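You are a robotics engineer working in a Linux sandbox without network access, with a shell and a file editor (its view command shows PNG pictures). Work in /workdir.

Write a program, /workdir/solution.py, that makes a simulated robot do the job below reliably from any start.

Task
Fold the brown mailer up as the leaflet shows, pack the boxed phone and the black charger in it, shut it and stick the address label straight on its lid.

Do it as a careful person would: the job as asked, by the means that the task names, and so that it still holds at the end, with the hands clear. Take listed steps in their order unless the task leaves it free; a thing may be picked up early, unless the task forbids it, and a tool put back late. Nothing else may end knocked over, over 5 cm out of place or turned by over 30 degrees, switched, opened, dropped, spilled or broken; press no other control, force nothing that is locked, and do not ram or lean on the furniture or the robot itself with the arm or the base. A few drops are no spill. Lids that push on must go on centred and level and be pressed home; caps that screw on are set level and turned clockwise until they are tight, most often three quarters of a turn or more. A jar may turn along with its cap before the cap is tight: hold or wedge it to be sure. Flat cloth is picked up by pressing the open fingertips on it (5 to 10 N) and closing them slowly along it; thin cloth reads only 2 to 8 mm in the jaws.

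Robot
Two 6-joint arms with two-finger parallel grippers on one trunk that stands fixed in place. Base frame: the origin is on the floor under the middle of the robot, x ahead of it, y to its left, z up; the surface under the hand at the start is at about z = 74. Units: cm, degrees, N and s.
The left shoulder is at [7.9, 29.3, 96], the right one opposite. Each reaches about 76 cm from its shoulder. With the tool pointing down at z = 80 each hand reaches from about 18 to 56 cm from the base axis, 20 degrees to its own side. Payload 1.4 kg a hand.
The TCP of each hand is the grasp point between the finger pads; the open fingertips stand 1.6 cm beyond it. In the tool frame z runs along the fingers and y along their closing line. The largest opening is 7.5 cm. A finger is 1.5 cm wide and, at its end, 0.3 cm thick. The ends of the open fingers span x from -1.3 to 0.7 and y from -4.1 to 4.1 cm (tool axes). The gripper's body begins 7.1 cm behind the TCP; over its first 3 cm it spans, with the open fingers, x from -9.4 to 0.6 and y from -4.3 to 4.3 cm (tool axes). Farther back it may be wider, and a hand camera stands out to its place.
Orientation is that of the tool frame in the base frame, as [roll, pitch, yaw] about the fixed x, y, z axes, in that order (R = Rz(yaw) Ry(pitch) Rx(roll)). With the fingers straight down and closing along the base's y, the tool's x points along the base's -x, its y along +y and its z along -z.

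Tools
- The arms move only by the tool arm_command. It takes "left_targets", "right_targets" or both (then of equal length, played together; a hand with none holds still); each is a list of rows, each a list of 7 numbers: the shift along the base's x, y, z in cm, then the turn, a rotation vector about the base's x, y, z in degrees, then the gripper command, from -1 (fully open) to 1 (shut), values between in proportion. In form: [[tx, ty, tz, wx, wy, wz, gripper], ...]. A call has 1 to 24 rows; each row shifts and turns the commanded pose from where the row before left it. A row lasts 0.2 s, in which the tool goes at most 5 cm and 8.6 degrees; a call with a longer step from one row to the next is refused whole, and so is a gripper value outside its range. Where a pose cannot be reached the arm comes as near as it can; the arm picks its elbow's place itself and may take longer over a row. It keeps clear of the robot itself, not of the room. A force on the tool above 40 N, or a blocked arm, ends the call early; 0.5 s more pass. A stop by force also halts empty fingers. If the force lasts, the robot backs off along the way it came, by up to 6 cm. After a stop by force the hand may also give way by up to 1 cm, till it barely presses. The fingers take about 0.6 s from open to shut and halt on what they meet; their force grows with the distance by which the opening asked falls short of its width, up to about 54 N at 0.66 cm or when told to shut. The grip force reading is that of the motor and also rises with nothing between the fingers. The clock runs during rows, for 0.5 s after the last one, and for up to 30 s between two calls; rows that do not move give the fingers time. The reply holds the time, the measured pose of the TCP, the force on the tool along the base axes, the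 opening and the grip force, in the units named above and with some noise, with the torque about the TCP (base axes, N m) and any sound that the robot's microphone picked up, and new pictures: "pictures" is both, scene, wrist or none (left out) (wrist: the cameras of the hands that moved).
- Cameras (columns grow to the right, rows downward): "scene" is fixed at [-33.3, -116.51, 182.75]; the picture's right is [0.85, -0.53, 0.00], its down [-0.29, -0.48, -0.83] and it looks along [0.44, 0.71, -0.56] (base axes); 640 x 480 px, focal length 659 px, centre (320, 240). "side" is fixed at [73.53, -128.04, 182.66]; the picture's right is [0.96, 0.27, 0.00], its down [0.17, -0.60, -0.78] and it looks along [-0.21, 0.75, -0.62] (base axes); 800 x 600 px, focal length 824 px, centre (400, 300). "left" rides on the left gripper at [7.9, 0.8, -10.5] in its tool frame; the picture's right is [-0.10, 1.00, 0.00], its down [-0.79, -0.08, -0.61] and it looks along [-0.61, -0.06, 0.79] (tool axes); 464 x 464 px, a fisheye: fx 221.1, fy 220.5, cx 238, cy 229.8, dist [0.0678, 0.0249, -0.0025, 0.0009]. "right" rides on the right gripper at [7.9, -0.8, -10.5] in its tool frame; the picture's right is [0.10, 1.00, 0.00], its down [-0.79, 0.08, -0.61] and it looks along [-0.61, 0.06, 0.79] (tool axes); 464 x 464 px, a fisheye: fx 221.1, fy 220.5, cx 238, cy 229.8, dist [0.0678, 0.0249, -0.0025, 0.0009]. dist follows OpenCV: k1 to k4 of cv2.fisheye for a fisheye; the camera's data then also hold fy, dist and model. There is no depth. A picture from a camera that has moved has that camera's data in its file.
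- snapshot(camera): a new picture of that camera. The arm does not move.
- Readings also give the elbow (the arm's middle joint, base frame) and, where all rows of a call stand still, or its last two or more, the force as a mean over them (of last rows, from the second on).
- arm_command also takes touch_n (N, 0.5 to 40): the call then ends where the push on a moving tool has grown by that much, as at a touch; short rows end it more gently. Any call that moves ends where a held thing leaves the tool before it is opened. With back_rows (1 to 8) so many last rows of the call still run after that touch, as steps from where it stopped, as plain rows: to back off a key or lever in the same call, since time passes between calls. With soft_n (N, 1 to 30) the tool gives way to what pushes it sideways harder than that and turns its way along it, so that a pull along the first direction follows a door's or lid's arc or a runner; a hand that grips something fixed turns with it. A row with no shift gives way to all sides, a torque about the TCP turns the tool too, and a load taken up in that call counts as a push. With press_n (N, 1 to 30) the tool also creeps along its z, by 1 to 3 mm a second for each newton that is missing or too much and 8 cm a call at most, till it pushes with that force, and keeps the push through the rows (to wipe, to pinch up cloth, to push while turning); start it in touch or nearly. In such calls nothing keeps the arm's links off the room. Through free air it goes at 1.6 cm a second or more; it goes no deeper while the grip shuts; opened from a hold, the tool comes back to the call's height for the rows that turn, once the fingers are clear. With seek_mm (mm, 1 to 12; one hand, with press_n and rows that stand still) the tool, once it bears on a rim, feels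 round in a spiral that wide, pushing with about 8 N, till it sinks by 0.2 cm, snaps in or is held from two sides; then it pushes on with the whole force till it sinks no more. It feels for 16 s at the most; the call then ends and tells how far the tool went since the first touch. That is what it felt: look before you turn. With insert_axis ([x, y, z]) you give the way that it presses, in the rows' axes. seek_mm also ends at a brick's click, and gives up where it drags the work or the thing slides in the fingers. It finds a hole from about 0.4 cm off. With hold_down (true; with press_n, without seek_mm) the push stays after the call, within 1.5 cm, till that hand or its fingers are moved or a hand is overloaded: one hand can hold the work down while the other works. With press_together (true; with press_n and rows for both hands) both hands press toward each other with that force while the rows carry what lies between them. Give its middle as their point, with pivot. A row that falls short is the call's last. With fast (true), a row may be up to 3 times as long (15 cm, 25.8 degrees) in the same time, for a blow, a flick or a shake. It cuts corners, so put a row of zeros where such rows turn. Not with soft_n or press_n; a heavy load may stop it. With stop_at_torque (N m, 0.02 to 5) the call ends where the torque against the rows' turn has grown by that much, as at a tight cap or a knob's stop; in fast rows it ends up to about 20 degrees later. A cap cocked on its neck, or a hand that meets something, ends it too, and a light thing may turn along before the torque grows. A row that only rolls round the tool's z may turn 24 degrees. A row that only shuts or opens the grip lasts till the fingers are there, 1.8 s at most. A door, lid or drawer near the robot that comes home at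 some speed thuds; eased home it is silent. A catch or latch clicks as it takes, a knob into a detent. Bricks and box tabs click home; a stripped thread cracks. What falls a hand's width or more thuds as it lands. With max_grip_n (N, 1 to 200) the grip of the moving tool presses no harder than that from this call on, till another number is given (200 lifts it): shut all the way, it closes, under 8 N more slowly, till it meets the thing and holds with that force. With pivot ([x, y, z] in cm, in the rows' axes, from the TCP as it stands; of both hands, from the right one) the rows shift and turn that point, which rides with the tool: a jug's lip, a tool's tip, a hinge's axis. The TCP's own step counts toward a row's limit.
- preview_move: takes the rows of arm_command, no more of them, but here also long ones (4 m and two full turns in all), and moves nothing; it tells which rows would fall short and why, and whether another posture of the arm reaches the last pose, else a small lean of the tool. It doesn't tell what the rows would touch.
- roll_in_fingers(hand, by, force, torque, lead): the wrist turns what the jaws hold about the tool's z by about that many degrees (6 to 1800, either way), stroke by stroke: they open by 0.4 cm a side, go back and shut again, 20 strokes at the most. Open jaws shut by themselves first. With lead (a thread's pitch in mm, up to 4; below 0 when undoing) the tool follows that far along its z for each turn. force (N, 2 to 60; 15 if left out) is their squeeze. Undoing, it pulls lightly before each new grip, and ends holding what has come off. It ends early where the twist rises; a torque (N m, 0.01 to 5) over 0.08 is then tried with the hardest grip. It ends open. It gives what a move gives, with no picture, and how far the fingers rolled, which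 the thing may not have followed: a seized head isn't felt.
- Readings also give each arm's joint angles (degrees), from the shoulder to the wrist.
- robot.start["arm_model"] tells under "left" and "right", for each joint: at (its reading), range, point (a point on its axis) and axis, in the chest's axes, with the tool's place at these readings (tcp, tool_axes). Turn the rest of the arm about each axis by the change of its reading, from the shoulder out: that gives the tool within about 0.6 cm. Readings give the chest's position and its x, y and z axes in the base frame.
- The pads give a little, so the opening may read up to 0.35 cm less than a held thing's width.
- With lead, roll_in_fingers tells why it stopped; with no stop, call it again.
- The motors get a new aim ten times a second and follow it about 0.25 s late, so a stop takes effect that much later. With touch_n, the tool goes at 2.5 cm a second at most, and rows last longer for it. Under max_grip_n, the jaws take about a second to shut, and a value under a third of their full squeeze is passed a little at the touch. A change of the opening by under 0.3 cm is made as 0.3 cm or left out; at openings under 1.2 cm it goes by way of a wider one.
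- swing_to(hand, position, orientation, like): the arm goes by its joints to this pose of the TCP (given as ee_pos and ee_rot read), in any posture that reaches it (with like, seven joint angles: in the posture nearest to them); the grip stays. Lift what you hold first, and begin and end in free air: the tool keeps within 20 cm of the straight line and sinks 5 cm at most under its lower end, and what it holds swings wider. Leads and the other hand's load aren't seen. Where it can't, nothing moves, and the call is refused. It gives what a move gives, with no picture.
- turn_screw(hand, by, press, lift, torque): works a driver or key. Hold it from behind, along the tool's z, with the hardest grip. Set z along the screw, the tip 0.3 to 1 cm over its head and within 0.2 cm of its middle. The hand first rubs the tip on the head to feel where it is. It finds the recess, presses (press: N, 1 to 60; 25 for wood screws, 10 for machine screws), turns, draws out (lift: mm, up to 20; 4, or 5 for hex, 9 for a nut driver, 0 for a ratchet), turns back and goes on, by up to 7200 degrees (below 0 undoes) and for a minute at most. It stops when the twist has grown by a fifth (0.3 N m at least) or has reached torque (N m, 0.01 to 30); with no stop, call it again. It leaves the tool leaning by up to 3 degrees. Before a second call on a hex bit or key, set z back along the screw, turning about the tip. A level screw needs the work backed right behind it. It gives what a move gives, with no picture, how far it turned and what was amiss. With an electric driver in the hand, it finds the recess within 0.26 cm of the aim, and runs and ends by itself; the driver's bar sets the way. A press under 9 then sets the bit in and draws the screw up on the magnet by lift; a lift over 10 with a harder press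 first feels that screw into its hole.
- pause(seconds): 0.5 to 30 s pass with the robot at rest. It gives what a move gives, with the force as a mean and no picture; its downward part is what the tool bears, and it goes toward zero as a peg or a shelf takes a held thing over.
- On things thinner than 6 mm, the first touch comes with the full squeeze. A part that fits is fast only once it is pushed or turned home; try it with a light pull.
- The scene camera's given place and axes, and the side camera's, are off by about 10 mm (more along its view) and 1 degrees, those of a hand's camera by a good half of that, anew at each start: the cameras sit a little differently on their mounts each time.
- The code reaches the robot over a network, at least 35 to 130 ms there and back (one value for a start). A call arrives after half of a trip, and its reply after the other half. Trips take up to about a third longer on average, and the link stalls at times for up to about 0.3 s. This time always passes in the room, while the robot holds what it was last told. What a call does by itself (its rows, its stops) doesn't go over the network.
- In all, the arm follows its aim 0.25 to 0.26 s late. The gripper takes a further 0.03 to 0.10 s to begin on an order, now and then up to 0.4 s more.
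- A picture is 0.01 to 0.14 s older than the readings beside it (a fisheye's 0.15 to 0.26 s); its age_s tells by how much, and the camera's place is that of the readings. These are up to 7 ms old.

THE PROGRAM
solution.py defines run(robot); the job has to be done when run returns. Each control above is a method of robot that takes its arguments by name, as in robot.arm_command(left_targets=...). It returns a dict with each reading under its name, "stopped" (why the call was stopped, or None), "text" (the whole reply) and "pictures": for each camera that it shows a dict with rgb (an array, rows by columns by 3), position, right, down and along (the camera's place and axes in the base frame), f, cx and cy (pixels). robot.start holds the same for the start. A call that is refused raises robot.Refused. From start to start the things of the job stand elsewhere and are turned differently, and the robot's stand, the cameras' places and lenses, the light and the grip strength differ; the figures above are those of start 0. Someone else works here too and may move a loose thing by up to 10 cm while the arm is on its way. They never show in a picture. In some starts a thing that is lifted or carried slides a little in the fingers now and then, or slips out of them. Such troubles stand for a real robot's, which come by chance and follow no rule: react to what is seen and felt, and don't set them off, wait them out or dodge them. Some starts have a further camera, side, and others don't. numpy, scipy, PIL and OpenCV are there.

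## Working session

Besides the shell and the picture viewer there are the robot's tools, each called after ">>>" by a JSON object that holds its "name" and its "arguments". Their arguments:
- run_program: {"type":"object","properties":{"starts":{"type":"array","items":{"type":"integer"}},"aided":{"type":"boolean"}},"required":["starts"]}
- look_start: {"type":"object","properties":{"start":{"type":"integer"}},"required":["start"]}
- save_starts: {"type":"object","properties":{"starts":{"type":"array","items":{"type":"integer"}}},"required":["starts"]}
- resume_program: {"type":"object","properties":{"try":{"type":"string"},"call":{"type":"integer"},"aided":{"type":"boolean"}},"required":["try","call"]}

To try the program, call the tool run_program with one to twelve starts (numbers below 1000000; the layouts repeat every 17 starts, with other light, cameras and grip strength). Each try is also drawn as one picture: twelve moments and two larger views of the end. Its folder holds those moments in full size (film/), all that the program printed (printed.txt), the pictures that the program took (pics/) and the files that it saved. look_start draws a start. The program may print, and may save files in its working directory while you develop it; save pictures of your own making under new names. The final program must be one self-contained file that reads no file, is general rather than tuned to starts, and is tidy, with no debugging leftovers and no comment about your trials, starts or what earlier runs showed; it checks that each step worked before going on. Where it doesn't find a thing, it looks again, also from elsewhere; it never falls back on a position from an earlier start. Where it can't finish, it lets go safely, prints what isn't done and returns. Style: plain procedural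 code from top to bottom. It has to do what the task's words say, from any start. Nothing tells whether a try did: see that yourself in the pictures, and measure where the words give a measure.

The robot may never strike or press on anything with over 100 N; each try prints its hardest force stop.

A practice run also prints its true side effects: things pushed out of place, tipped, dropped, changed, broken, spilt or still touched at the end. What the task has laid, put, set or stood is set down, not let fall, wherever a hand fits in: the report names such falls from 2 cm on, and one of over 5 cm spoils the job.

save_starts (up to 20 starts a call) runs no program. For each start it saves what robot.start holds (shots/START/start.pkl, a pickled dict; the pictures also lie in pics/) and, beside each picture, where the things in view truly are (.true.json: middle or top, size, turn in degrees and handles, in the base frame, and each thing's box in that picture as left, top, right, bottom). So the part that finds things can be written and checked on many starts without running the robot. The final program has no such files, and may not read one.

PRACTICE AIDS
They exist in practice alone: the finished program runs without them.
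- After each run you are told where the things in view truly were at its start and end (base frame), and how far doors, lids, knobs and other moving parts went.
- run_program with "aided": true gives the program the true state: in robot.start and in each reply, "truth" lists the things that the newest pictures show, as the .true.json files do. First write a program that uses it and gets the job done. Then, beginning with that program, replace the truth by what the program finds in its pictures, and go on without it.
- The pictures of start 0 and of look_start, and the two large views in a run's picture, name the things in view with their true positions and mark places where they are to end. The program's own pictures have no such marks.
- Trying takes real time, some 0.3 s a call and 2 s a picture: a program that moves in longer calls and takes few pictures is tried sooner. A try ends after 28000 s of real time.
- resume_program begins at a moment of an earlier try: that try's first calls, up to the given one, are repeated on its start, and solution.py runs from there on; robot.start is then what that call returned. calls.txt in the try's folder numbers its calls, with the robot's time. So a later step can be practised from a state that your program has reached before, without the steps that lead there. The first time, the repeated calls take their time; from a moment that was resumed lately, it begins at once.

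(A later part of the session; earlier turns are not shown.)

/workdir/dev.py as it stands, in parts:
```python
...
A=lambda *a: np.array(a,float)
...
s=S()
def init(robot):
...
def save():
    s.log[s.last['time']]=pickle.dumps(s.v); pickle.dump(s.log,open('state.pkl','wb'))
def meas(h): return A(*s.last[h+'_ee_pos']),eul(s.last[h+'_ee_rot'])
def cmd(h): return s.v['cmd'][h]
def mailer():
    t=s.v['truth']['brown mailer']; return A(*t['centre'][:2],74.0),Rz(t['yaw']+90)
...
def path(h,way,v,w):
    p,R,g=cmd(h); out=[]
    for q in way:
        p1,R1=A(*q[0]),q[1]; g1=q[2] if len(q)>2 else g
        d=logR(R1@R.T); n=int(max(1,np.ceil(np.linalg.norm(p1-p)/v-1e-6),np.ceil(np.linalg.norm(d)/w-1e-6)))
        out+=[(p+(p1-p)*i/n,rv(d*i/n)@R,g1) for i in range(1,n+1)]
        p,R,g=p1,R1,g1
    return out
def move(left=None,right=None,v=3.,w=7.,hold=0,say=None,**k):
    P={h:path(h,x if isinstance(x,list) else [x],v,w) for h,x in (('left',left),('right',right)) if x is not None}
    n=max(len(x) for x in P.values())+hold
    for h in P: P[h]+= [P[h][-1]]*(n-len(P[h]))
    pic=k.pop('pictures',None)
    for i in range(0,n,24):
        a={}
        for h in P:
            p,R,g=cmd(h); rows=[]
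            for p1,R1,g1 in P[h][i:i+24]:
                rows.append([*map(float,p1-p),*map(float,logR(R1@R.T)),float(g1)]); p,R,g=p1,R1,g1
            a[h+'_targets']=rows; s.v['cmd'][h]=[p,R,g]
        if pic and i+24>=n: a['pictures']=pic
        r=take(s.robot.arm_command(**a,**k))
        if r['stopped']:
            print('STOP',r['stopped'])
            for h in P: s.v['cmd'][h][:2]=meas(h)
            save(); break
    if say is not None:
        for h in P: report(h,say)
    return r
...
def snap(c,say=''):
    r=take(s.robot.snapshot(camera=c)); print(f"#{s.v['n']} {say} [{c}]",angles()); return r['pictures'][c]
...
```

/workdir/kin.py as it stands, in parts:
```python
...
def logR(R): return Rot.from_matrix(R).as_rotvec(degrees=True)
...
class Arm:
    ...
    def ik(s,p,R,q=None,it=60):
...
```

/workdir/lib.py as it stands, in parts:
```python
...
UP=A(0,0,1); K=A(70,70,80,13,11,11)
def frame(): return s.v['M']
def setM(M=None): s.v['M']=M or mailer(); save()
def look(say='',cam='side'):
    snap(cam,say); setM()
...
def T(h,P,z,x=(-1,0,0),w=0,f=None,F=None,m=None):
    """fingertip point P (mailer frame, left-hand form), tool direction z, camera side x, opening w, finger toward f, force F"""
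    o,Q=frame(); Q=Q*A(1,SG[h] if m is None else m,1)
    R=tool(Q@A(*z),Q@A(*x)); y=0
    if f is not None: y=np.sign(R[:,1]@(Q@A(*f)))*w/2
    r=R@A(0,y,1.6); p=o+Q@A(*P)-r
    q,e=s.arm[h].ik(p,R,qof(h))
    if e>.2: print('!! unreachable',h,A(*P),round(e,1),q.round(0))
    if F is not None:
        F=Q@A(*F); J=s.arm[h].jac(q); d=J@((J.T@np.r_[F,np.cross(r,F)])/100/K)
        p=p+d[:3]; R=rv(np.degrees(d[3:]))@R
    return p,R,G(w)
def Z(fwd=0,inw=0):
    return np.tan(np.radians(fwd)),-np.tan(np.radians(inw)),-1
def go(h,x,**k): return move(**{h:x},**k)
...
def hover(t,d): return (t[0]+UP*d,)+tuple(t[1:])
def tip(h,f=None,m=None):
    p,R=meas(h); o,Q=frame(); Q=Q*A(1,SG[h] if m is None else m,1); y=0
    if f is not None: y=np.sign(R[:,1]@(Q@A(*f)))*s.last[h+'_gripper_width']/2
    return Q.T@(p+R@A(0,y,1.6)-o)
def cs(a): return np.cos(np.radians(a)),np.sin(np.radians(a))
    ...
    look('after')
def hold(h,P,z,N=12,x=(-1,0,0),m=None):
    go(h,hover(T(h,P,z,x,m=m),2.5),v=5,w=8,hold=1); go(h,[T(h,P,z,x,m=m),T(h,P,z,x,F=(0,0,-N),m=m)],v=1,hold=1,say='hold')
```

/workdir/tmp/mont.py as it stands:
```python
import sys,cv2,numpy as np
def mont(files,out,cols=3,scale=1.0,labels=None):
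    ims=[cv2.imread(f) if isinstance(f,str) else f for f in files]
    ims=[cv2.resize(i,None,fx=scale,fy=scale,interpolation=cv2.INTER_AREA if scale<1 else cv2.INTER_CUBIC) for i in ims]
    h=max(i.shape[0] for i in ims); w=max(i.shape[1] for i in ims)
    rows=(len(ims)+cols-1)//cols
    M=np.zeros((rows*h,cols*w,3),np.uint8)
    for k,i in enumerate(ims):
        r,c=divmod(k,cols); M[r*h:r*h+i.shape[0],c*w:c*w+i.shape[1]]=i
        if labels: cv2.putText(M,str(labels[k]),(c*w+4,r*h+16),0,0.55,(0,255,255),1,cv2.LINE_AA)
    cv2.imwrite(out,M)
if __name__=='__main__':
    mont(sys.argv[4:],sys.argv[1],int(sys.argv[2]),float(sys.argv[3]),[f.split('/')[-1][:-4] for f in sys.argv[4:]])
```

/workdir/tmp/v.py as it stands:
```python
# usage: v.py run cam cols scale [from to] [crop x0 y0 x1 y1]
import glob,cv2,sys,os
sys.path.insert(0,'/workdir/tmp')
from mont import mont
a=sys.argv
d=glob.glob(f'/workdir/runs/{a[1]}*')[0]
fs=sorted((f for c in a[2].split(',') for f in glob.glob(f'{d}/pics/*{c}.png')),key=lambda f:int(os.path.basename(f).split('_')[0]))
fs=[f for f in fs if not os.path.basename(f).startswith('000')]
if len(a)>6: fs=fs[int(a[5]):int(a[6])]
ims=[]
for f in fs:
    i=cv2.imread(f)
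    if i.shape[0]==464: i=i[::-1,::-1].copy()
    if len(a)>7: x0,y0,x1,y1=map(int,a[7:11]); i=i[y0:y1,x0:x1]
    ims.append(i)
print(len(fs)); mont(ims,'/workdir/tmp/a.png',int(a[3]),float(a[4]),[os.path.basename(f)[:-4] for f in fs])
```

```bash
cd /workdir; python3 - <<'E'
import re
t=open('dev.py').read()
t=t.replace("""        if r['stopped']:
            print('STOP',r['stopped'])""","""        odd={x:r[x] for x in r if not re.match(r'(left|right)_(ee_|contact_f|torque|gripper_w|grip_f|joint a|elbow|mean f)|time|chest|stopped|text|pictures|truth',x)}
        if odd: print('ODD',odd)
        if r['stopped']:
            print('STOP',r['stopped'])""")
open('dev.py','w').write(t)
E
cat >> lib.py <<'E'
O=(0,1,0); I=(0,-1,0); FR=(-1,0,0); BK=(1,0,0)
def park(*hs):
    way={}
    for h in hs or H:
        p,R=meas(h); t=T(h,(-2,20,16),Z(10,15),w=7.5)
        way[h]=[(A(p[0],p[1],max(p[2],88)),R,cmd(h)[2]),t]
    move(**way,v=5,w=8.5)
E
cat > solution.py <<'E'
import sys; sys.path.insert(0,'/workdir')
from lib import *
def front(h,F=7):
    hold(OT[h],(2.8,0,.3),Z(0,25),x=O)
    E=lambda r,z,a,F=None,w=5,v=3,i=15:T(h,(-5.42-r,v,z),Z(a,i),x=O,w=w,f=FR,F=F)
    go(h,hover(E(7.7,0,15),4),v=5,w=8,hold=1); go(h,E(7.7,0,15,(0,0,-3)),v=1,hold=1,say='down')
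    go(h,E(6.5,0,15,(F,0,-2)),v=1,hold=1,say='push')
    way=[]
    for a in np.linspace(0,40,5)[1:]:
        c,n=cs(a); way.append(E(6.5*c,6.5*n+.5,15-a*.4,(F*c,0,-F*n*.7),3.5))
    go(h,way,v=5,w=8.5,say='lift'); print(tip(h,FR)); snap('side','lifted')
    D=lambda r,z,a,F=None:E(r,z,a,F,3.5,7,30)
    go(h,[E(8.5,5,15,w=3.5),D(8,3,25),D(7.7,.6,25)]); snap('side','rest')
    way=[D(5,.6,25),D(4,2.3,25,(2,0,0))]
    for a in range(45,161,15):
        c,n=cs(a); way.append(D(4.6*c,4.6*n+.3,25,(2.5*n,0,2.5*c)))
    way.append(D(-4.6,.8,25,(0,0,-8)))
    r=go(h,way,v=1.5,hold=1,say='over'); print(tip(h,FR)); snap('side','flat')
    go(h,[D(-3,7,25),D(1,10,15)]); park(); look('done')
def fear(h):
    hold(OT[h],(2,4,.3),Z(10,15))
    E=lambda du,dv,F=None,w=7.5,f=BK,z=2.2:T(h,(-5.42+du,9.53+dv,z),Z(0,35),x=O,w=w,f=f,F=F)
    go(h,hover(E(-3,4.2),9),v=5,w=8); go(h,E(-3,4.2),hold=1,say='behind'); snap('side')
    way=[]
    for a in range(0,91,22):
        c,n=cs(a); way.append(E(3.2*n-.3,3.2*c+1,(1.5*c,-1.5*n,0)))
    go(h,way,v=1.5,hold=1,say='90'); snap('side')
    go(h,[E(2.9,-.7,(0,-2,0)),E(2.2,-2.2,(-1,-2,0))],v=1.5,hold=1,say='130'); snap('side')
    go(h,[E(.15,-2.4,(0,-1,0),w,None) if w<4.5 else E(2.2,-2.3,(-1,-1,0),w) for w in (6,5,4,3,2,1,.5)],hold=3,say='pinch',max_grip_n=15); snap('side')
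    go(h,[E(.15,-2.4,w=4,f=None)]*2+[E(1,1,w=7.5,f=None,z=9)],say='off'); park(); look('done')
def run(robot):
    init(robot); park()
    front('right')
    if s.v['truth']['front wall']['now']>70: fear('left')
E
```

```text
(no output)
```

>>> {"name": "resume_program", "arguments": {"try": "014_start0", "call": 36, "aided": true}}

```text
start 0: the program ran to its end; ended at 74 s after 15 calls; force stops 0; side effects: none; picture: runs/016_start0/film.png
truly, at the start (base frame, cm): brown mailer middle [36.8, 4.6, 74.1], turned -67.0 degrees; boxed phone middle [41.8, -31.6, 74.8], turned -22.0 degrees; brown mailer inside top [37.1, 4.8, 74.3], turned -67.0 degrees; black charger middle [25.6, -16.5, 75.0], turned -101.0 degrees; address label middle [35.1, 44.9, 81.5], turned -98.0 degrees; brown mailer left outer wall middle [31.7, 16.7, 74.1], turned to -0.0 degrees (shut 90.0, open 0.0); brown mailer right front ear middle [33.5, -9.6, 74.1], turned to -0.0 degrees (shut 90.0, open 0.0); brown mailer left back ear middle [40.0, 18.9, 74.1], turned to 0.0 degrees (shut 90.0, open 0.0); brown mailer left wall top middle [30.3, 20.0, 74.1], turned to 0.0 degrees (shut 90.0, open 0.0); brown mailer left inner wall middle [29.0, 23.3, 74.1], turned to 0.0 degrees (shut 90.0, open 0.0); brown mailer left front ear middle [24.3, 12.3, 74.1], turned to -0.0 degrees (shut 90.0, open 0.0); brown mailer back wall middle [44.8, 8.0, 74.1], turned to -0.0 degrees (shut 90.0, open 0.0); brown mailer right outer wall middle [41.8, -7.4, 74.1], turned to -0.0 degrees (shut 90.0, open 0.0); brown mailer right wall top middle [43.2, -10.8, 74.1], turned to 0.0 degrees (shut 90.0, open 0.0); brown mailer left lid wing middle [48.3, 21.5, 74.1], turned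 to 0.0 degrees (shut 90.0, open 0.0); brown mailer right inner wall middle [44.6, -14.0, 74.1], turned to 0.0 degrees (shut 90.0, open 0.0)
truly, at the end (base frame, cm): brown mailer middle [37.2, 4.1, 74.1], turned -82.0 degrees; boxed phone middle [41.8, -31.6, 74.8], turned -22.0 degrees; brown mailer inside top [37.6, 4.1, 74.3], turned -82.0 degrees; black charger middle [25.6, -16.5, 75.0], turned -101.0 degrees; address label middle [35.1, 44.9, 81.5], turned -98.0 degrees; brown mailer left back ear middle [44.3, 14.6, 76.5], turned to 91.2 degrees (shut 90.0, open 0.0); brown mailer front wall middle [28.7, 2.9, 74.2], turned to 0.6 degrees (shut 90.0, open 0.0); brown mailer back wall middle [45.8, 5.3, 74.2], turned to 0.0 degrees (shut 90.0, open 0.0); brown mailer left outer wall middle [35.4, 17.0, 74.2], turned to 0.0 degrees (shut 90.0, open 0.0); brown mailer left front ear middle [27.1, 14.6, 74.2], turned to 0.1 degrees (shut 90.0, open 0.0); brown mailer right back ear middle [46.9, -4.1, 76.5], turned to 91.8 degrees (shut 90.0, open 0.0); brown mailer lid middle [54.2, 6.4, 74.2], turned to -0.0 degrees (shut 90.0, open 0.0); brown mailer right front ear middle [30.4, -8.9, 74.2], turned to 0.0 degrees (shut 90.0, open 0.0); brown mailer left lid wing middle [52.6, 17.4, 74.2], turned to 0.0 degrees (shut 90.0, open 0.0); brown mailer left wall top middle [34.9, 20.6, 74.2], turned to 0.3 degrees (shut 90.0, open 0.0); brown mailer right outer wall middle [39.0, -8.9, 74.2], turned to 0.0 degrees (shut 90.0, open 0.0)
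truly, parts that move: brown mailer left outer wall turns from 90 (shut) to 0 (open) degrees: -0 at the start, -0 to 0.1 on the way, 0 at the end; brown mailer right front ear turns from 90 (shut) to 0 (open) degrees: -0 at the start, -0 to -0 on the way, 0 at the end; brown mailer left back ear turns from 90 (shut) to 0 (open) degrees: 0 at the start, 0 to 91.3 on the way, 91.2 at the end; brown mailer left wall top turns from 90 (shut) to 0 (open) degrees: 0 at the start, 0 to 0.4 on the way, 0.3 at the end; brown mailer left inner wall turns from 90 (shut) to 0 (open) degrees: 0 at the start, 0 to 0 on the way, -0 at the end; brown mailer left front ear turns from 90 (shut) to 0 (open) degrees: -0 at the start, -0 to 0.1 on the way, 0.1 at the end; brown mailer back wall turns from 90 (shut) to 0 (open) degrees: -0 at the start, -0 to -0 on the way, 0 at the end; brown mailer right outer wall turns from 90 (shut) to 0 (open) degrees: -0 at the start, -0 to 0.1 on the way, 0 at the end
med 50.9 50.8
ODD {"left joints allow a turn about the tool's z of": [140.0, -110.0], "right joints allow a turn about the tool's z of": [110.0, -130.0]}
ODD {"left joints allow a turn about the tool's z of": [70.0, -170.0]}
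ODD {"left joints allow a turn about the tool's z of": [70.0, -170.0]}
#39 hold l lag [ 2.98 -2.34  3.75] [-5. -6. -0.] F [-2.  1. 16.] w 0.0 
ODD {"right joints allow a turn about the tool's z of": [160.0, -10.0]}
ODD {"right joints allow a turn about the tool's z of": [50.0, -10.0]}
#41 down r lag [0.18 0.35 1.15] [ 1. -0. -0.] F [-1. -3.  8.] w 4.99 
ODD {"right joints allow a turn about the tool's z of": [40.0, -70.0]}
#42 push r lag [-2.83 -1.16 -0.64] [-2.  6.  1.] F [-8. -4.  4.] w 5.02 
ODD {'right hand out of reach, approached as far as the arm can': 'row 3 (row 3: the arm would meet the other arm; short by 0.6 cm and 5.0 degrees)', "right joints allow a turn about the tool's z of": [0.0, -70.0]}
#43 lift r lag [-1.13  0.16 -1.19] [ 1. -9. -1.] F [-0.  1. -0.] w 3.54 
[-8.05  2.48  3.17]
#44 lifted [side] M=(37.3, 4.0, 74.1, -82.0, 0) bw=0 fw=1 l=0 lbe=91 lfe=0 low=0 lwt=0 rbe=92 rfe=0 row=0 rwt=0
ODD {'right hand out of reach, approached as far as the arm can': "row 3 (row 3: the arm would meet the robot's body; short by 0.4 cm and 1.0 degrees)", "right joints allow a turn about the tool's z of": [30.0, 0.0]}
#46 rest [side] M=(37.3, 4.0, 74.1, -82.0, 0) bw=0 fw=1 l=0 lbe=91 lfe=0 llw=0 low=0 lwt=0 rbe=92 rfe=0 row=0
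ODD {'right hand out of reach, approached as far as the arm can': 'row 11 (row 11: the arm would meet the other arm; short by 1.1 cm and 1.0 degrees)', "right joints allow a turn about the tool's z of": [0.0, -70.0]}
#47 over r lag [-2.22  6.64 12.22] [ -5. -10.  -6.] F [-2. -1.  0.] w 3.54 
[-4.99  2.36  9.51]
#48 flat [side] M=(37.3, 4.0, 74.1, -82.0, 0) bw=0 fw=1 l=0 lbe=91 lfe=0 llw=0 low=0 lwt=0 rbe=92 rfe=0 row=0
ODD {'right hand out of reach, approached as far as the arm can': 'row 1 (row 1: the arm would meet the other arm; short by 2.5 cm and 2.0 degrees)', "right joints allow a turn about the tool's z of": [0.0, -70.0]}
ODD {'right hand out of reach, approached as far as the arm can': 'row 7 (row 7: the arm would meet the other arm; short by 1.4 cm and 7.0 degrees)', "left joints allow a turn about the tool's z of": [0.0, -80.0], "right joints allow a turn about the tool's z of": [0.0, -100.0]}
#51 done [side] M=(37.2, 4.1, 74.1, -82.0, 0) bw=0 fw=1 l=0 lbe=91 lfe=0 llw=0 low=0 lwt=0 rbe=92 rfe=0 row=0
```

```bash
cd /workdir; python3 tmp/v.py 016 side 2 1.6 0 4 200 40 620 400
```

```text
4
```

View /workdir/tmp/a.png

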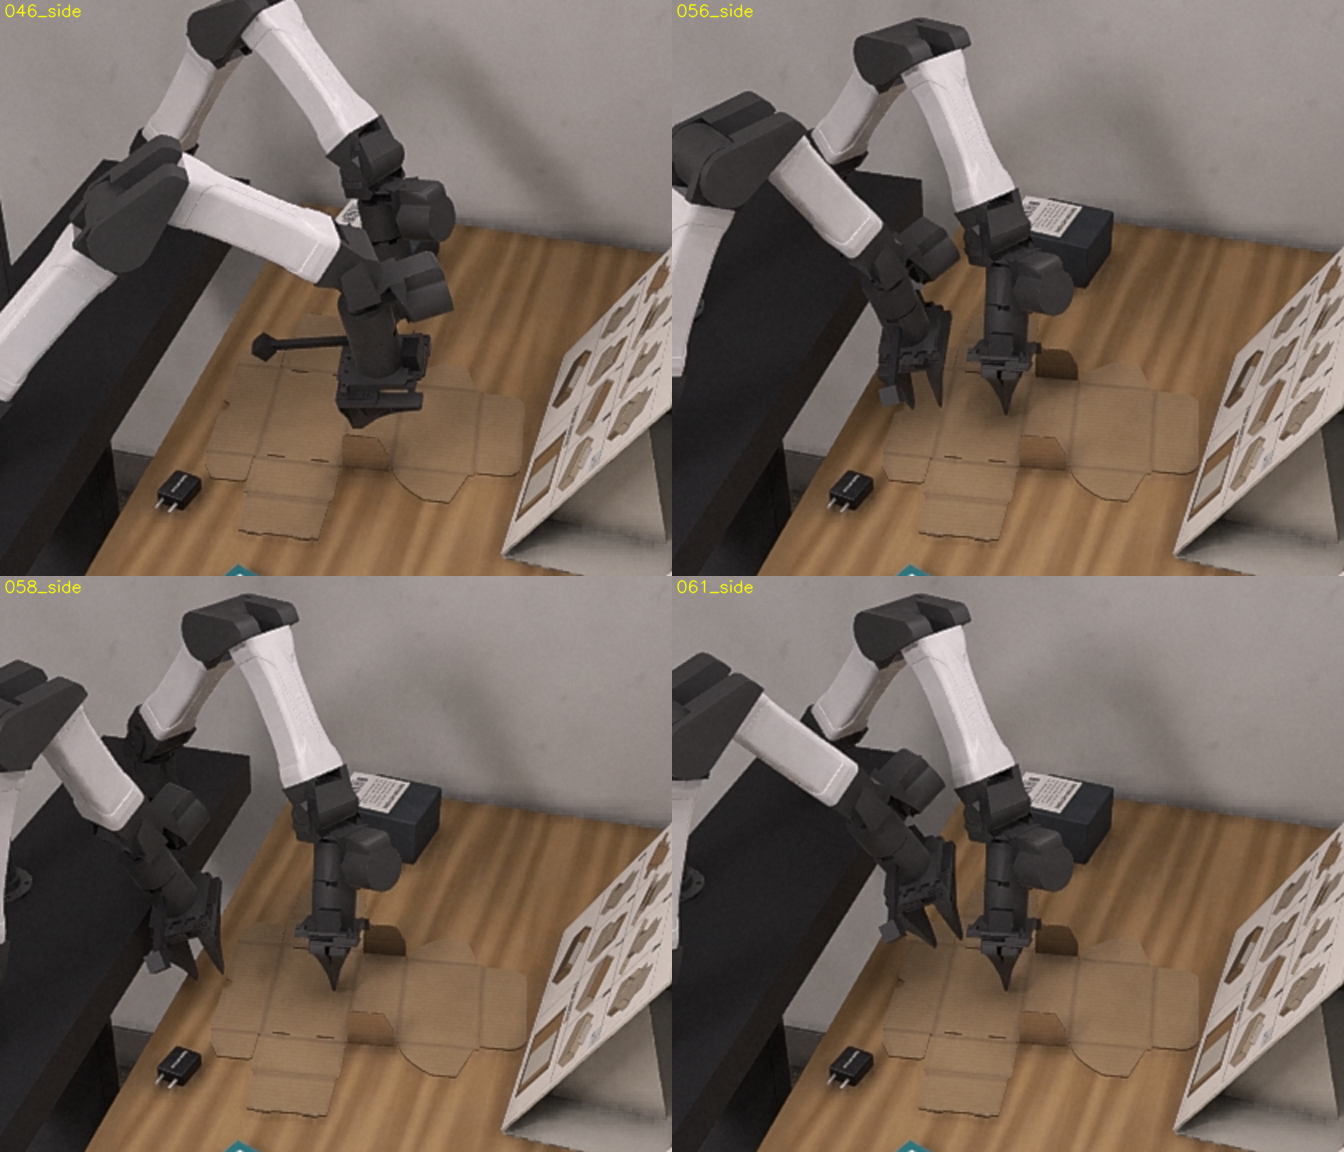

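```bash
cd /workdir; python3 - <<'E'
t=open('dev.py').read()
t=t.replace("time|chest|stopped","(left|right) joints allow|time|chest|stopped")
t=t.replace("if odd: print('ODD',odd)","for x in odd: print('ODD',x[:24],str(odd[x])[:110])")
open('dev.py','w').write(t)
E
cat >> lib.py <<'E'
def preview(**way):
    n=max(map(len,way.values())); a={}
    for h in way:
        p,R,g=cmd(h); rows=[]
        for p1,R1,g1 in way[h]+[way[h][-1]]*(n-len(way[h])):
            rows.append([*map(float,p1-p),*map(float,logR(R1@R.T)),float(g1)]); p,R=p1,R1
        a[h+'_targets']=rows
    r=s.robot.preview_move(**a); s.v['n']+=1
    m=re.findall(r'row (\d+): ([^;]*);',r['text'])
    return (int(m[0][0]),m[0][1][-16:]) if m else None
E
cat > solution.py <<'E'
import sys; sys.path.insert(0,'/workdir')
from lib import *
def run(robot):
    init(robot); park()
    for hx,hn in ((FR,'def'),((-1,1,0),'45'),(O,'90')):
      for hl in (25,40):
        out=[]
        for pl,tilt,pv in ((15,15,3),(35,15,3),(35,15,6),(35,25,6)):
            hd=T('left',(2.8,1,.3),Z(0,hl),hx,F=(0,0,-12))
            us=list(range(-12,4,1))
            pw=[T('right',(u,pv,3),Z(tilt,pl),O,3.5,FR) for u in us]
            r=preview(left=[hover(hd,8),hd],right=[hover(pw[0],8),pw[0]]+pw)
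            out.append(r and (us[max(r[0]-3,0)],r[0],r[1][-6:]))
        print(hn,hl,out)
    for pl,tilt,pv in ((15,15,3),(35,15,3),(15,25,3),(35,25,6),(15,5,3)):
        us=list(range(-8,-24,-1)); pw=[T('right',(u,pv,0),Z(tilt,pl),O,3.5,FR) for u in us]
        r=preview(right=[hover(pw[0],8),pw[0]]+pw); print('body',pl,tilt,pv,r and (us[max(r[0]-3,0)],r))
E
```

```text
(no output)
```

>>> {"name": "resume_program", "arguments": {"try": "014_start0", "call": 36, "aided": true}}

```text
start 0: the program ran to its end; ended at 56 s after 30 calls; force stops 0; side effects: none; picture: runs/017_start0/film.png
truly, at the start (base frame, cm): brown mailer middle [36.8, 4.6, 74.1], turned -67.0 degrees; boxed phone middle [41.8, -31.6, 74.8], turned -22.0 degrees; brown mailer inside top [37.1, 4.8, 74.3], turned -67.0 degrees; black charger middle [25.6, -16.5, 75.0], turned -101.0 degrees; address label middle [35.1, 44.9, 81.5], turned -98.0 degrees; brown mailer left outer wall middle [31.7, 16.7, 74.1], turned to -0.0 degrees (shut 90.0, open 0.0); brown mailer right front ear middle [33.5, -9.6, 74.1], turned to -0.0 degrees (shut 90.0, open 0.0); brown mailer left back ear middle [40.0, 18.9, 74.1], turned to 0.0 degrees (shut 90.0, open 0.0); brown mailer left wall top middle [30.3, 20.0, 74.1], turned to 0.0 degrees (shut 90.0, open 0.0); brown mailer left inner wall middle [29.0, 23.3, 74.1], turned to 0.0 degrees (shut 90.0, open 0.0); brown mailer left front ear middle [24.3, 12.3, 74.1], turned to -0.0 degrees (shut 90.0, open 0.0); brown mailer back wall middle [44.8, 8.0, 74.1], turned to -0.0 degrees (shut 90.0, open 0.0); brown mailer right outer wall middle [41.8, -7.4, 74.1], turned to -0.0 degrees (shut 90.0, open 0.0); brown mailer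 right wall top middle [43.2, -10.8, 74.1], turned to 0.0 degrees (shut 90.0, open 0.0); brown mailer left lid wing middle [48.3, 21.5, 74.1], turned to 0.0 degrees (shut 90.0, open 0.0); brown mailer right inner wall middle [44.6, -14.0, 74.1], turned to 0.0 degrees (shut 90.0, open 0.0)
truly, at the end (base frame, cm): brown mailer middle [36.8, 4.1, 74.2], turned -83.0 degrees; boxed phone middle [41.8, -31.6, 74.8], turned -22.0 degrees; brown mailer inside top [37.2, 4.1, 74.3], turned -83.0 degrees; black charger middle [25.6, -16.5, 75.0], turned -101.0 degrees; address label middle [35.1, 44.9, 81.5], turned -98.0 degrees; brown mailer right inner wall middle [39.1, -16.0, 74.2], turned to -0.0 degrees (shut 90.0, open 0.0); brown mailer left inner wall middle [34.5, 24.1, 74.2], turned to -0.0 degrees (shut 90.0, open 0.0); brown mailer right wall top middle [38.7, -12.5, 74.2], turned to 0.4 degrees (shut 90.0, open 0.0); brown mailer left wall top middle [34.9, 20.6, 74.2], turned to 0.4 degrees (shut 90.0, open 0.0); brown mailer right outer wall middle [38.3, -9.0, 74.2], turned to 0.0 degrees (shut 90.0, open 0.0); brown mailer left outer wall middle [35.3, 17.1, 74.2], turned to 0.0 degrees (shut 90.0, open 0.0); brown mailer left front ear middle [27.0, 14.9, 74.2], turned to 0.1 degrees (shut 90.0, open 0.0); brown mailer right front ear middle [29.7, -8.7, 74.2], turned to 0.0 degrees (shut 90.0, open 0.0); brown mailer right back ear middle [46.3, -4.3, 76.5], turned to 91.9 degrees (shut 90.0, open 0.0); brown mailer left back ear middle [44.2, 14.4, 76.5], turned to 91.3 degrees (shut 90.0, open 0.0); label feeder middle [38.7, 44.4, 77.7], turned -98.0 degrees
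truly, parts that move: brown mailer left outer wall turns from 90 (shut) to 0 (open) degrees: -0 at the start, -0 to -0 on the way, 0 at the end; brown mailer right front ear turns from 90 (shut) to 0 (open) degrees: -0 at the start, -0 to -0 on the way, 0 at the end; brown mailer left back ear turns from 90 (shut) to 0 (open) degrees: 0 at the start, 0 to 91.3 on the way, 91.3 at the end; brown mailer left wall top turns from 90 (shut) to 0 (open) degrees: 0 at the start, 0 to 0.4 on the way, 0.4 at the end; brown mailer left inner wall turns from 90 (shut) to 0 (open) degrees: 0 at the start, 0 to 0 on the way, -0 at the end; brown mailer left front ear turns from 90 (shut) to 0 (open) degrees: -0 at the start, -0 to 0.1 on the way, 0.1 at the end; brown mailer back wall turns from 90 (shut) to 0 (open) degrees: -0 at the start, -0 to -0 on the way, 0 at the end; brown mailer right outer wall turns from 90 (shut) to 0 (open) degrees: -0 at the start, -0 to -0 on the way, 0 at the end
resumed 50.9 50.8
def 25 [None, None, None, None]
def 40 [None, None, None, None]
45 25 [(-2, 13, 'er arm'), None, None, None]
45 40 [None, None, None, None]
90 25 [(-6, 9, 'er arm'), (-1, 14, 'er arm'), (3, 18, 'er arm'), None]
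90 40 [(1, 16, 'er arm'), None, None, None]
body 15 15 3 (-14, (9, "the robot's body"))
body 35 15 3 (-14, (9, "the robot's body"))
body 15 25 3 (-12, (7, "the robot's body"))
body 35 25 6 (-12, (7, "the robot's body"))
body 15 5 3 (-15, (10, "the robot's body"))
```

```bash
cd /workdir
cat > solution.py <<'E'
import sys; sys.path.insert(0,'/workdir')
from lib import *
def front(h,F=7):
    hold(OT[h],(2.8,1,.3),Z(8,30))
    E=lambda r,z,a,F=None,w=7,v=3,i=25:T(h,(-5.42-r,v,z),Z(a,i),x=O,w=w,f=FR,F=F)
    go(h,hover(E(7.7,0,12),4),v=5,w=8,hold=1); go(h,E(7.7,0,12,(0,0,-3)),v=1,hold=1,say='down')
    go(h,E(6.5,0,12,(F,0,-2)),v=1,hold=1,say='push')
    way=[]
    for a in np.linspace(0,40,5)[1:]:
        c,n=cs(a); way.append(E(6.5*c,6.5*n+.5,12-a*.3,(F*c,0,-F*n*.7),5))
    go(h,way,v=5,w=8.5,say='lift'); print(tip(h,FR)); snap('side','lifted')
    D=lambda r,z,a,F=None:E(r,z,a,F,3.5,4,30)
    way=[D(3.2,3.4,15,(2,0,0))]
    for a in range(60,161,15):
        c,n=cs(a); way.append(D(4.6*c,4.6*n+.3,22,(2.5*n,0,2.5*c)))
    way.append(D(-4.6,.8,22,(0,0,-8)))
    r=go(h,way,v=1.5,hold=1,say='over'); print(tip(h,FR)); snap('side','flat')
    go(h,[D(-3,7,22),D(1,10,15)]); park(); look('done')
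def fear(h):
    hold(OT[h],(2,2,.3),Z(10,25))
    E=lambda du,dv,F=None,w=7.5,f=BK,z=2.2:T(h,(-5.42+du,9.53+dv,z),Z(0,35),x=O,w=w,f=f,F=F)
    go(h,hover(E(-2,4.2),9),v=5,w=8); go(h,E(-2,4.2),hold=1,say='behind'); snap('side')
    way=[]
    for a in range(0,91,22):
        c,n=cs(a); way.append(E(3.2*n-.3,3.2*c+1,(1.5*c,-1.5*n,0)))
    go(h,way,v=1.5,hold=1,say='90'); snap('side')
    go(h,[E(2.9,-.7,(0,-2,0)),E(2.2,-2.2,(-1,-2,0))],v=1.5,hold=1,say='130'); snap('side')
    go(h,[E(.15,-2.4,(0,-1,0),w,None) if w<4.5 else E(2.2,-2.3,(-1,-1,0),w) for w in (6,5,4,3,2,1,.5)],hold=3,say='pinch',max_grip_n=15); snap('side')
    go(h,[E(.15,-2.4,w=4,f=None)]*2+[E(1,1,w=7.5,f=None,z=9)],say='off'); park(); look('done')
def run(robot):
    init(robot); park()
    front('right')
    if s.v['truth']['front wall']['now']>70: fear('left')
E
```

```text
(no output)
```

>>> {"name": "resume_program", "arguments": {"try": "014_start0", "call": 36, "aided": true}}

```text
start 0: the program ran to its end; ended at 74 s after 13 calls; force stops 1, the hardest at 40 N; side effects: none; picture: runs/018_start0/film.png
truly, at the start (base frame, cm): brown mailer middle [36.8, 4.6, 74.1], turned -67.0 degrees; boxed phone middle [41.8, -31.6, 74.8], turned -22.0 degrees; brown mailer inside top [37.1, 4.8, 74.3], turned -67.0 degrees; black charger middle [25.6, -16.5, 75.0], turned -101.0 degrees; address label middle [35.1, 44.9, 81.5], turned -98.0 degrees; brown mailer left outer wall middle [31.7, 16.7, 74.1], turned to -0.0 degrees (shut 90.0, open 0.0); brown mailer right front ear middle [33.5, -9.6, 74.1], turned to -0.0 degrees (shut 90.0, open 0.0); brown mailer left back ear middle [40.0, 18.9, 74.1], turned to 0.0 degrees (shut 90.0, open 0.0); brown mailer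 left wall top middle [30.3, 20.0, 74.1], turned to 0.0 degrees (shut 90.0, open 0.0); brown mailer left inner wall middle [29.0, 23.3, 74.1], turned to 0.0 degrees (shut 90.0, open 0.0); brown mailer left front ear middle [24.3, 12.3, 74.1], turned to -0.0 degrees (shut 90.0, open 0.0); brown mailer back wall middle [44.8, 8.0, 74.1], turned to -0.0 degrees (shut 90.0, open 0.0); brown mailer right outer wall middle [41.8, -7.4, 74.1], turned to -0.0 degrees (shut 90.0, open 0.0); brown mailer right wall top middle [43.2, -10.8, 74.1], turned to 0.0 degrees (shut 90.0, open 0.0); brown mailer left lid wing middle [48.3, 21.5, 74.1], turned to 0.0 degrees (shut 90.0, open 0.0); brown mailer right inner wall middle [44.6, -14.0, 74.1], turned to 0.0 degrees (shut 90.0, open 0.0)
truly, at the end (base frame, cm): brown mailer middle [36.8, 4.0, 74.1], turned -83.0 degrees; boxed phone middle [41.8, -31.6, 74.8], turned -22.0 degrees; brown mailer inside top [37.2, 4.1, 74.3], turned -83.0 degrees; black charger middle [25.6, -16.5, 75.0], turned -101.0 degrees; address label middle [35.1, 44.9, 81.5], turned -98.0 degrees; brown mailer right inner wall middle [39.1, -16.1, 74.2], turned to -0.0 degrees (shut 90.0, open 0.0); brown mailer right wall top middle [38.7, -12.6, 74.2], turned to 0.4 degrees (shut 90.0, open 0.0); brown mailer right outer wall middle [38.3, -9.0, 74.2], turned to 0.0 degrees (shut 90.0, open 0.0); brown mailer right front ear middle [29.7, -8.7, 74.2], turned to 0.0 degrees (shut 90.0, open 0.0); brown mailer left wall top middle [34.9, 20.6, 74.2], turned to 0.4 degrees (shut 90.0, open 0.0); brown mailer right back ear middle [46.3, -4.4, 76.5], turned to 91.9 degrees (shut 90.0, open 0.0); brown mailer left inner wall middle [34.5, 24.1, 74.2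], turned to -0.0 degrees (shut 90.0, open 0.0); brown mailer left outer wall middle [35.3, 17.0, 74.2], turned to 0.0 degrees (shut 90.0, open 0.0); brown mailer left back ear middle [44.2, 14.4, 76.5], turned to 91.3 degrees (shut 90.0, open 0.0); brown mailer left front ear middle [27.0, 14.9, 74.2], turned to 0.1 degrees (shut 90.0, open 0.0); brown mailer front wall middle [28.3, 3.0, 74.2], turned to 0.1 degrees (shut 90.0, open 0.0)
truly, parts that move: brown mailer left outer wall turns from 90 (shut) to 0 (open) degrees: -0 at the start, -0 to -0 on the way, 0 at the end; brown mailer right front ear turns from 90 (shut) to 0 (open) degrees: -0 at the start, -0 to -0 on the way, 0 at the end; brown mailer left back ear turns from 90 (shut) to 0 (open) degrees: 0 at the start, 0 to 91.3 on the way, 91.3 at the end; brown mailer left wall top turns from 90 (shut) to 0 (open) degrees: 0 at the start, 0 to 0.4 on the way, 0.4 at the end; brown mailer left inner wall turns from 90 (shut) to 0 (open) degrees: 0 at the start, 0 to 0 on the way, -0 at the end; brown mailer left front ear turns from 90 (shut) to 0 (open) degrees: -0 at the start, -0 to 0.1 on the way, 0.1 at the end; brown mailer back wall turns from 90 (shut) to 0 (open) degrees: -0 at the start, -0 to -0 on the way, 0 at the end; brown mailer right outer wall turns from 90 (shut) to 0 (open) degrees: -0 at the start, -0 to -0 on the way, 0 at the end
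resumed 50.9 50.8
#39 hold l lag [ 2.79 -2.27  3.99] [-7. -5. -0.] F [-2.  3. 16.] w 0.0 
ODD stops so far 1, the hardest at 40 N
STOP stopped in row 6 (right hand): the force on the tool passed its limit at 40 N (the readings are from after the stop); the commanded pose is now the measured one
#41 down r lag [0. 0. 0.] [0. 0. 0.] F [-1.  0.  1.] w 6.97 
ODD stops so far 1, the hardest at 40 N
#42 push r lag [-0.35 -0.13  0.17] [0. 1. 0.] F [-1. -1.  1.] w 6.97 
ODD stops so far 1, the hardest at 40 N
#43 lift r lag [-0.08  0.13  0.33] [ 0. -1.  0.] F [-1. -1. -0.] w 4.99 
[-7.13  2.87  4.93]
#44 lifted [side] M=(36.8, 4.0, 74.1, -83.0, 0) bw=0 fw=0 l=0 lbe=91 lfe=0 low=0 lwt=0 rbe=92 rfe=0 row=0 rwt=0
ODD stops so far 1, the hardest at 40 N
#45 over r lag [1.18 1.34 3.14] [ 3. -3.  0.] F [-7. -6. 20.] w 3.48 
[-2.35  5.02  0.54]
#46 flat [side] M=(36.8, 4.0, 74.1, -83.0, 0) bw=0 fw=0 l=0 lbe=91 low=0 lwt=0 rbe=92 rfe=0 riw=0 row=0 rwt=0
ODD stops so far 1, the hardest at 40 N
ODD stops so far 1, the hardest at 40 N
#49 done [side] M=(36.8, 4.0, 74.1, -83.0, 0) fw=0 lbe=91 lfe=0 liw=0 low=0 lwt=0 rbe=92 rfe=0 riw=0 row=0 rwt=0
```

```bash
cd /workdir; sed -n 38,44p runs/018_start0/calls.txt | cut -c1-420; ls runs/018_start0/film runs/018_start0/pics | tr '\n' ' '; python3 - <<'E'
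import pickle,sys
sys.path.insert(0,'.')
from dev import *
L=pickle.load(open('runs/018_start0/state.pkl','rb'))
for k in sorted(L)[-14:-6]:
    v=pickle.loads(L[k]); a=Arm(v['model']['right']); p,R,g=v['cmd']['right']; print(k,v['n'],p,a.ik(p,R)[0].round(0))
E
```

```text
38 54.4 s arm_command
39 57.0 s arm_command
40 60.1 s arm_command
41 61.9 s arm_command
42 63.9 s arm_command
43 65.3 s arm_command
44 65.3 s snapshot
runs/018_start0/film: 00_51s.png 01_51s.png 02_57s.png 03_57s.png 04_64s.png 05_64s.png 06_69s.png 07_69s.png 08_74s.png 09_74s.png 10_74s.png 11_74s.png  runs/018_start0/pics: 046_side.json 046_side.png 056_side.json 056_side.png 059_side.json 059_side.png 063_side.json 063_side.png 47.5 32 [43.19 -0.63 73.42] [33. 58. 76. 34. 83. 30.]
49.5 34 [45.53 -4.69 85.16] [27. 42. 77. 44. 81. 24.]
50.8 36 [45.53 -4.69 85.16] [27. 42. 77. 44. 81. 24.]
50.9 36 [45.53 -4.69 85.16] [27. 42. 77. 44. 81. 24.]
52.6 37 [ 37.04 -16.43  91.52] [ 16.  14. 104.  50.  77.  11.]
54.4 38 [ 37.04 -16.43  91.52] [ 16.  14. 104.  50.  77.  11.]
57.0 39 [ 37.04 -16.43  91.52] [ 16.  14. 104.  50.  77.  11.]
60.1 40 [27.32 -0.76 80.15] [ 55.  19. 130.   6.  82. -43.]
```

View /workdir/runs/018_start0/film.png

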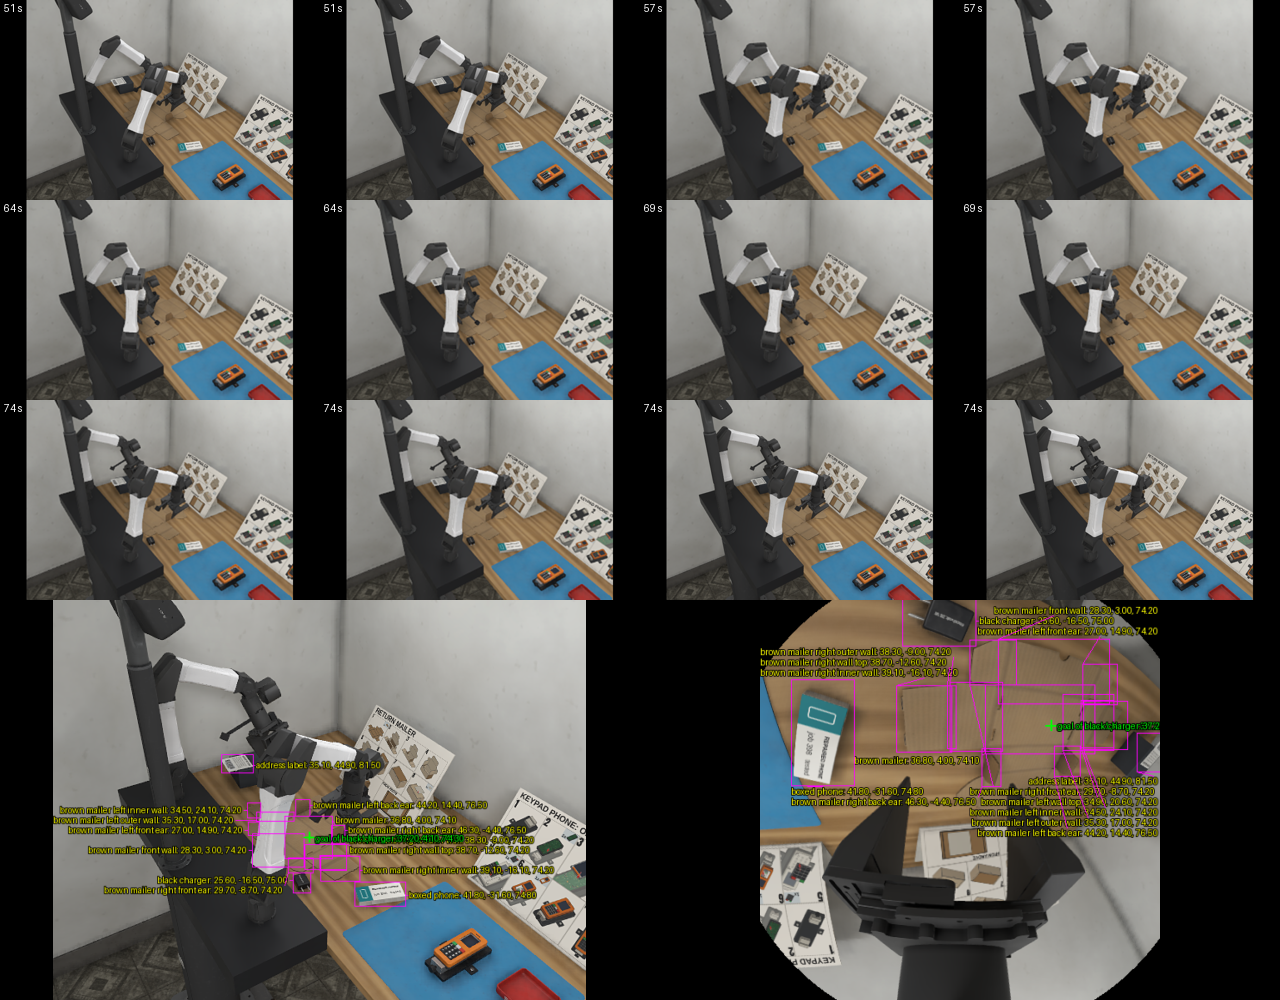

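```bash
cd /workdir; python3 - <<'E'
t=open('dev.py').read()
t=t.replace("|time|chest|stopped","|stops so|time|chest|stopped")
open('dev.py','w').write(t)
t=open('lib.py').read()
t=t.replace("r=R@A(0,y,1.6); p=o+Q@A(*P)-r","r=R@A(0,y,1.6); p=o+Q@A(*P)-r+UP*s.v.setdefault('dz',{}).get(h,0)")
t=t.replace("return Q.T@(p+R@A(0,y,1.6)-o)","return Q.T@(p+R@A(0,y,1.6)-o-UP*s.v.setdefault('dz',{}).get(h,0))")
t=t.replace("def setM(M=None): s.v['M']=M or mailer(); save()","def setM(M=None): s.v['M']=M or mailer(); s.v['dz']={}; save()")
a=t.index("def hold("); b=t.index("O=(0,1,0)")
t=t[:a]+'''def land(h,t,above=3):
    go(h,hover(t,above),v=5,w=8,hold=1); free=None
    for d in (.9,.4,-.1,-.5,-.9,-1.3,-1.7):
        go(h,hover(t,d),v=.8); lag=meas(h)[0][2]-cmd(h)[0][2]
        if free is None: free=min(lag,.6)
        if lag>free+.3: break
    e=meas(h)[0]-t[0]; s.v['dz'][h]=s.v['dz'].get(h,0)+e[2]; save()
    print(f"#{s.v['n']} land",h[0],'d',d,'free',round(free,2),'err',e,'F',s.last[h+'_contact_force'])
def hold(h,P,z,N=12,x=(-1,0,0),m=None):
    land(h,T(h,P,z,x,m=m)); go(h,T(h,P,z,x,F=(0,0,-N),m=m),v=1,hold=1,say='hold')
'''+t[b:]
open('lib.py','w').write(t)
t=open('solution.py').read()
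t=t.replace("go(h,hover(E(7.7,0,12),4),v=5,w=8,hold=1); go(h,E(7.7,0,12,(0,0,-3)),v=1,hold=1,say='down')","land(h,E(7.7,0,12),4)")
t=t.replace("way.append(D(-4.6,.8,22,(0,0,-8)))","way+=[D(-4.6,.8,22),D(-4.6,.8,22,(0,0,-4))]")
open('solution.py','w').write(t)
E
```

```text
(no output)
```

>>> {"name": "resume_program", "arguments": {"try": "014_start0", "call": 36, "aided": true}}

```text
start 0: the program ran to its end; ended at 80 s after 21 calls; force stops 0; side effects: none; picture: runs/019_start0/film.png
truly, at the start (base frame, cm): brown mailer middle [36.8, 4.6, 74.1], turned -67.0 degrees; boxed phone middle [41.8, -31.6, 74.8], turned -22.0 degrees; brown mailer inside top [37.1, 4.8, 74.3], turned -67.0 degrees; black charger middle [25.6, -16.5, 75.0], turned -101.0 degrees; address label middle [35.1, 44.9, 81.5], turned -98.0 degrees; brown mailer left outer wall middle [31.7, 16.7, 74.1], turned to -0.0 degrees (shut 90.0, open 0.0); brown mailer right front ear middle [33.5, -9.6, 74.1], turned to -0.0 degrees (shut 90.0, open 0.0); brown mailer left back ear middle [40.0, 18.9, 74.1], turned to 0.0 degrees (shut 90.0, open 0.0); brown mailer left wall top middle [30.3, 20.0, 74.1], turned to 0.0 degrees (shut 90.0, open 0.0); brown mailer left inner wall middle [29.0, 23.3, 74.1], turned to 0.0 degrees (shut 90.0, open 0.0); brown mailer left front ear middle [24.3, 12.3, 74.1], turned to -0.0 degrees (shut 90.0, open 0.0); brown mailer back wall middle [44.8, 8.0, 74.1], turned to -0.0 degrees (shut 90.0, open 0.0); brown mailer right outer wall middle [41.8, -7.4, 74.1], turned to -0.0 degrees (shut 90.0, open 0.0); brown mailer right wall top middle [43.2, -10.8, 74.1], turned to 0.0 degrees (shut 90.0, open 0.0); brown mailer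 left lid wing middle [48.3, 21.5, 74.1], turned to 0.0 degrees (shut 90.0, open 0.0); brown mailer right inner wall middle [44.6, -14.0, 74.1], turned to 0.0 degrees (shut 90.0, open 0.0)
truly, at the end (base frame, cm): brown mailer middle [36.7, 4.1, 74.2], turned -84.0 degrees; boxed phone middle [41.8, -31.6, 74.8], turned -22.0 degrees; brown mailer inside top [37.1, 4.1, 74.3], turned -84.0 degrees; black charger middle [25.6, -16.5, 75.0], turned -101.0 degrees; address label middle [35.1, 44.9, 81.5], turned -98.0 degrees; brown mailer left inner wall middle [34.4, 24.1, 74.2], turned to -0.0 degrees (shut 90.0, open 0.0); brown mailer left wall top middle [34.8, 20.6, 74.2], turned to 0.3 degrees (shut 90.0, open 0.0); brown mailer right inner wall middle [39.0, -16.0, 74.2], turned to -0.0 degrees (shut 90.0, open 0.0); brown mailer right wall top middle [38.6, -12.5, 74.2], turned to 0.4 degrees (shut 90.0, open 0.0); brown mailer left outer wall middle [35.2, 17.1, 74.2], turned to 0.0 degrees (shut 90.0, open 0.0); brown mailer right outer wall middle [38.2, -9.0, 74.2], turned to 0.0 degrees (shut 90.0, open 0.0); brown mailer left front ear middle [26.9, 14.9, 74.2], turned to 0.1 degrees (shut 90.0, open 0.0); brown mailer right front ear middle [29.6, -8.7, 74.2], turned to 0.0 degrees (shut 90.0, open 0.0); brown mailer left back ear middle [44.1, 14.4, 76.5], turned to 91.3 degrees (shut 90.0, open 0.0); brown mailer right back ear middle [46.2, -4.3, 76.5], turned to 91.8 degrees (shut 90.0, open 0.0); label feeder middle [38.7, 44.4, 77.7], turned -98.0 degrees
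truly, parts that move: brown mailer left outer wall turns from 90 (shut) to 0 (open) degrees: -0 at the start, -0 to -0 on the way, 0 at the end; brown mailer right front ear turns from 90 (shut) to 0 (open) degrees: -0 at the start, -0 to -0 on the way, 0 at the end; brown mailer left back ear turns from 90 (shut) to 0 (open) degrees: 0 at the start, 0 to 91.3 on the way, 91.3 at the end; brown mailer left wall top turns from 90 (shut) to 0 (open) degrees: 0 at the start, 0 to 0.4 on the way, 0.3 at the end; brown mailer left inner wall turns from 90 (shut) to 0 (open) degrees: 0 at the start, 0 to 0 on the way, -0 at the end; brown mailer left front ear turns from 90 (shut) to 0 (open) degrees: -0 at the start, -0 to 0.1 on the way, 0.1 at the end; brown mailer back wall turns from 90 (shut) to 0 (open) degrees: -0 at the start, -0 to -0 on the way, 0 at the end; brown mailer right outer wall turns from 90 (shut) to 0 (open) degrees: -0 at the start, -0 to -0 on the way, 0 at the end
resumed 50.9 50.8
#43 land l d -0.9 free 0.27 err [ 0.3  -0.05 -0.07] F [-1.4, 1.2, 4.5]
#44 hold l lag [ 2.99 -2.58  4.04] [-8. -5. -1.] F [-1.  2. 15.] w 0.0 
#49 land r d -0.5 free 0.51 err [0.06 0.15 0.44] F [-2.0, -1.3, 6.4]
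#50 push r lag [-0.26 -0.05  0.22] [0. 0. 0.] F [-1. -0.  1.] w 6.97 
#51 lift r lag [ 0.04 -0.06  0.33] [-0. -1. -0.] F [-3. -3.  1.] w 4.99 
[-7.05  3.08  4.93]
#52 lifted [side] M=(36.9, 3.9, 74.1, -83.0, 0) bw=0 fw=0 l=0 lbe=91 lfe=0 low=0 lwt=0 rbe=92 rfe=0 row=0 rwt=0
#53 over r lag [0.5  0.62 1.16] [ 1. -2.  0.] F [-1. -0.  4.] w 3.48 
[-1.67  4.55  0.26]
#54 flat [side] M=(36.9, 3.9, 74.1, -83.0, 0) bw=0 fw=0 l=0 lbe=91 low=0 lwt=0 rbe=92 rfe=0 riw=0 row=0 rwt=0
#57 done [side] M=(36.7, 4.1, 74.2, -84.0, 0) lbe=91 lfe=0 liw=0 low=0 lwt=0 rbe=92 rfe=0 riw=0 row=0 rwt=0
```

```bash
cd /workdir; python3 - <<'E'
t=open('solution.py').read()
t=t.replace("go(h,E(6.5,0,12,(F,0,-2)),v=1,hold=1,say='push')","go(h,[E(7.7,0,12,(0,0,-4)),E(6,0,12,(3,0,-4)),E(6.5,0,12,(F+2,0,-4))],v=1,hold=1,say='push'); print(tip(h,FR))")
t=t.replace("for a in np.linspace(0,40,5)[1:]:","for a in np.linspace(0,40,5):")
open('solution.py','w').write(t)
E
```

```text
(no output)
```

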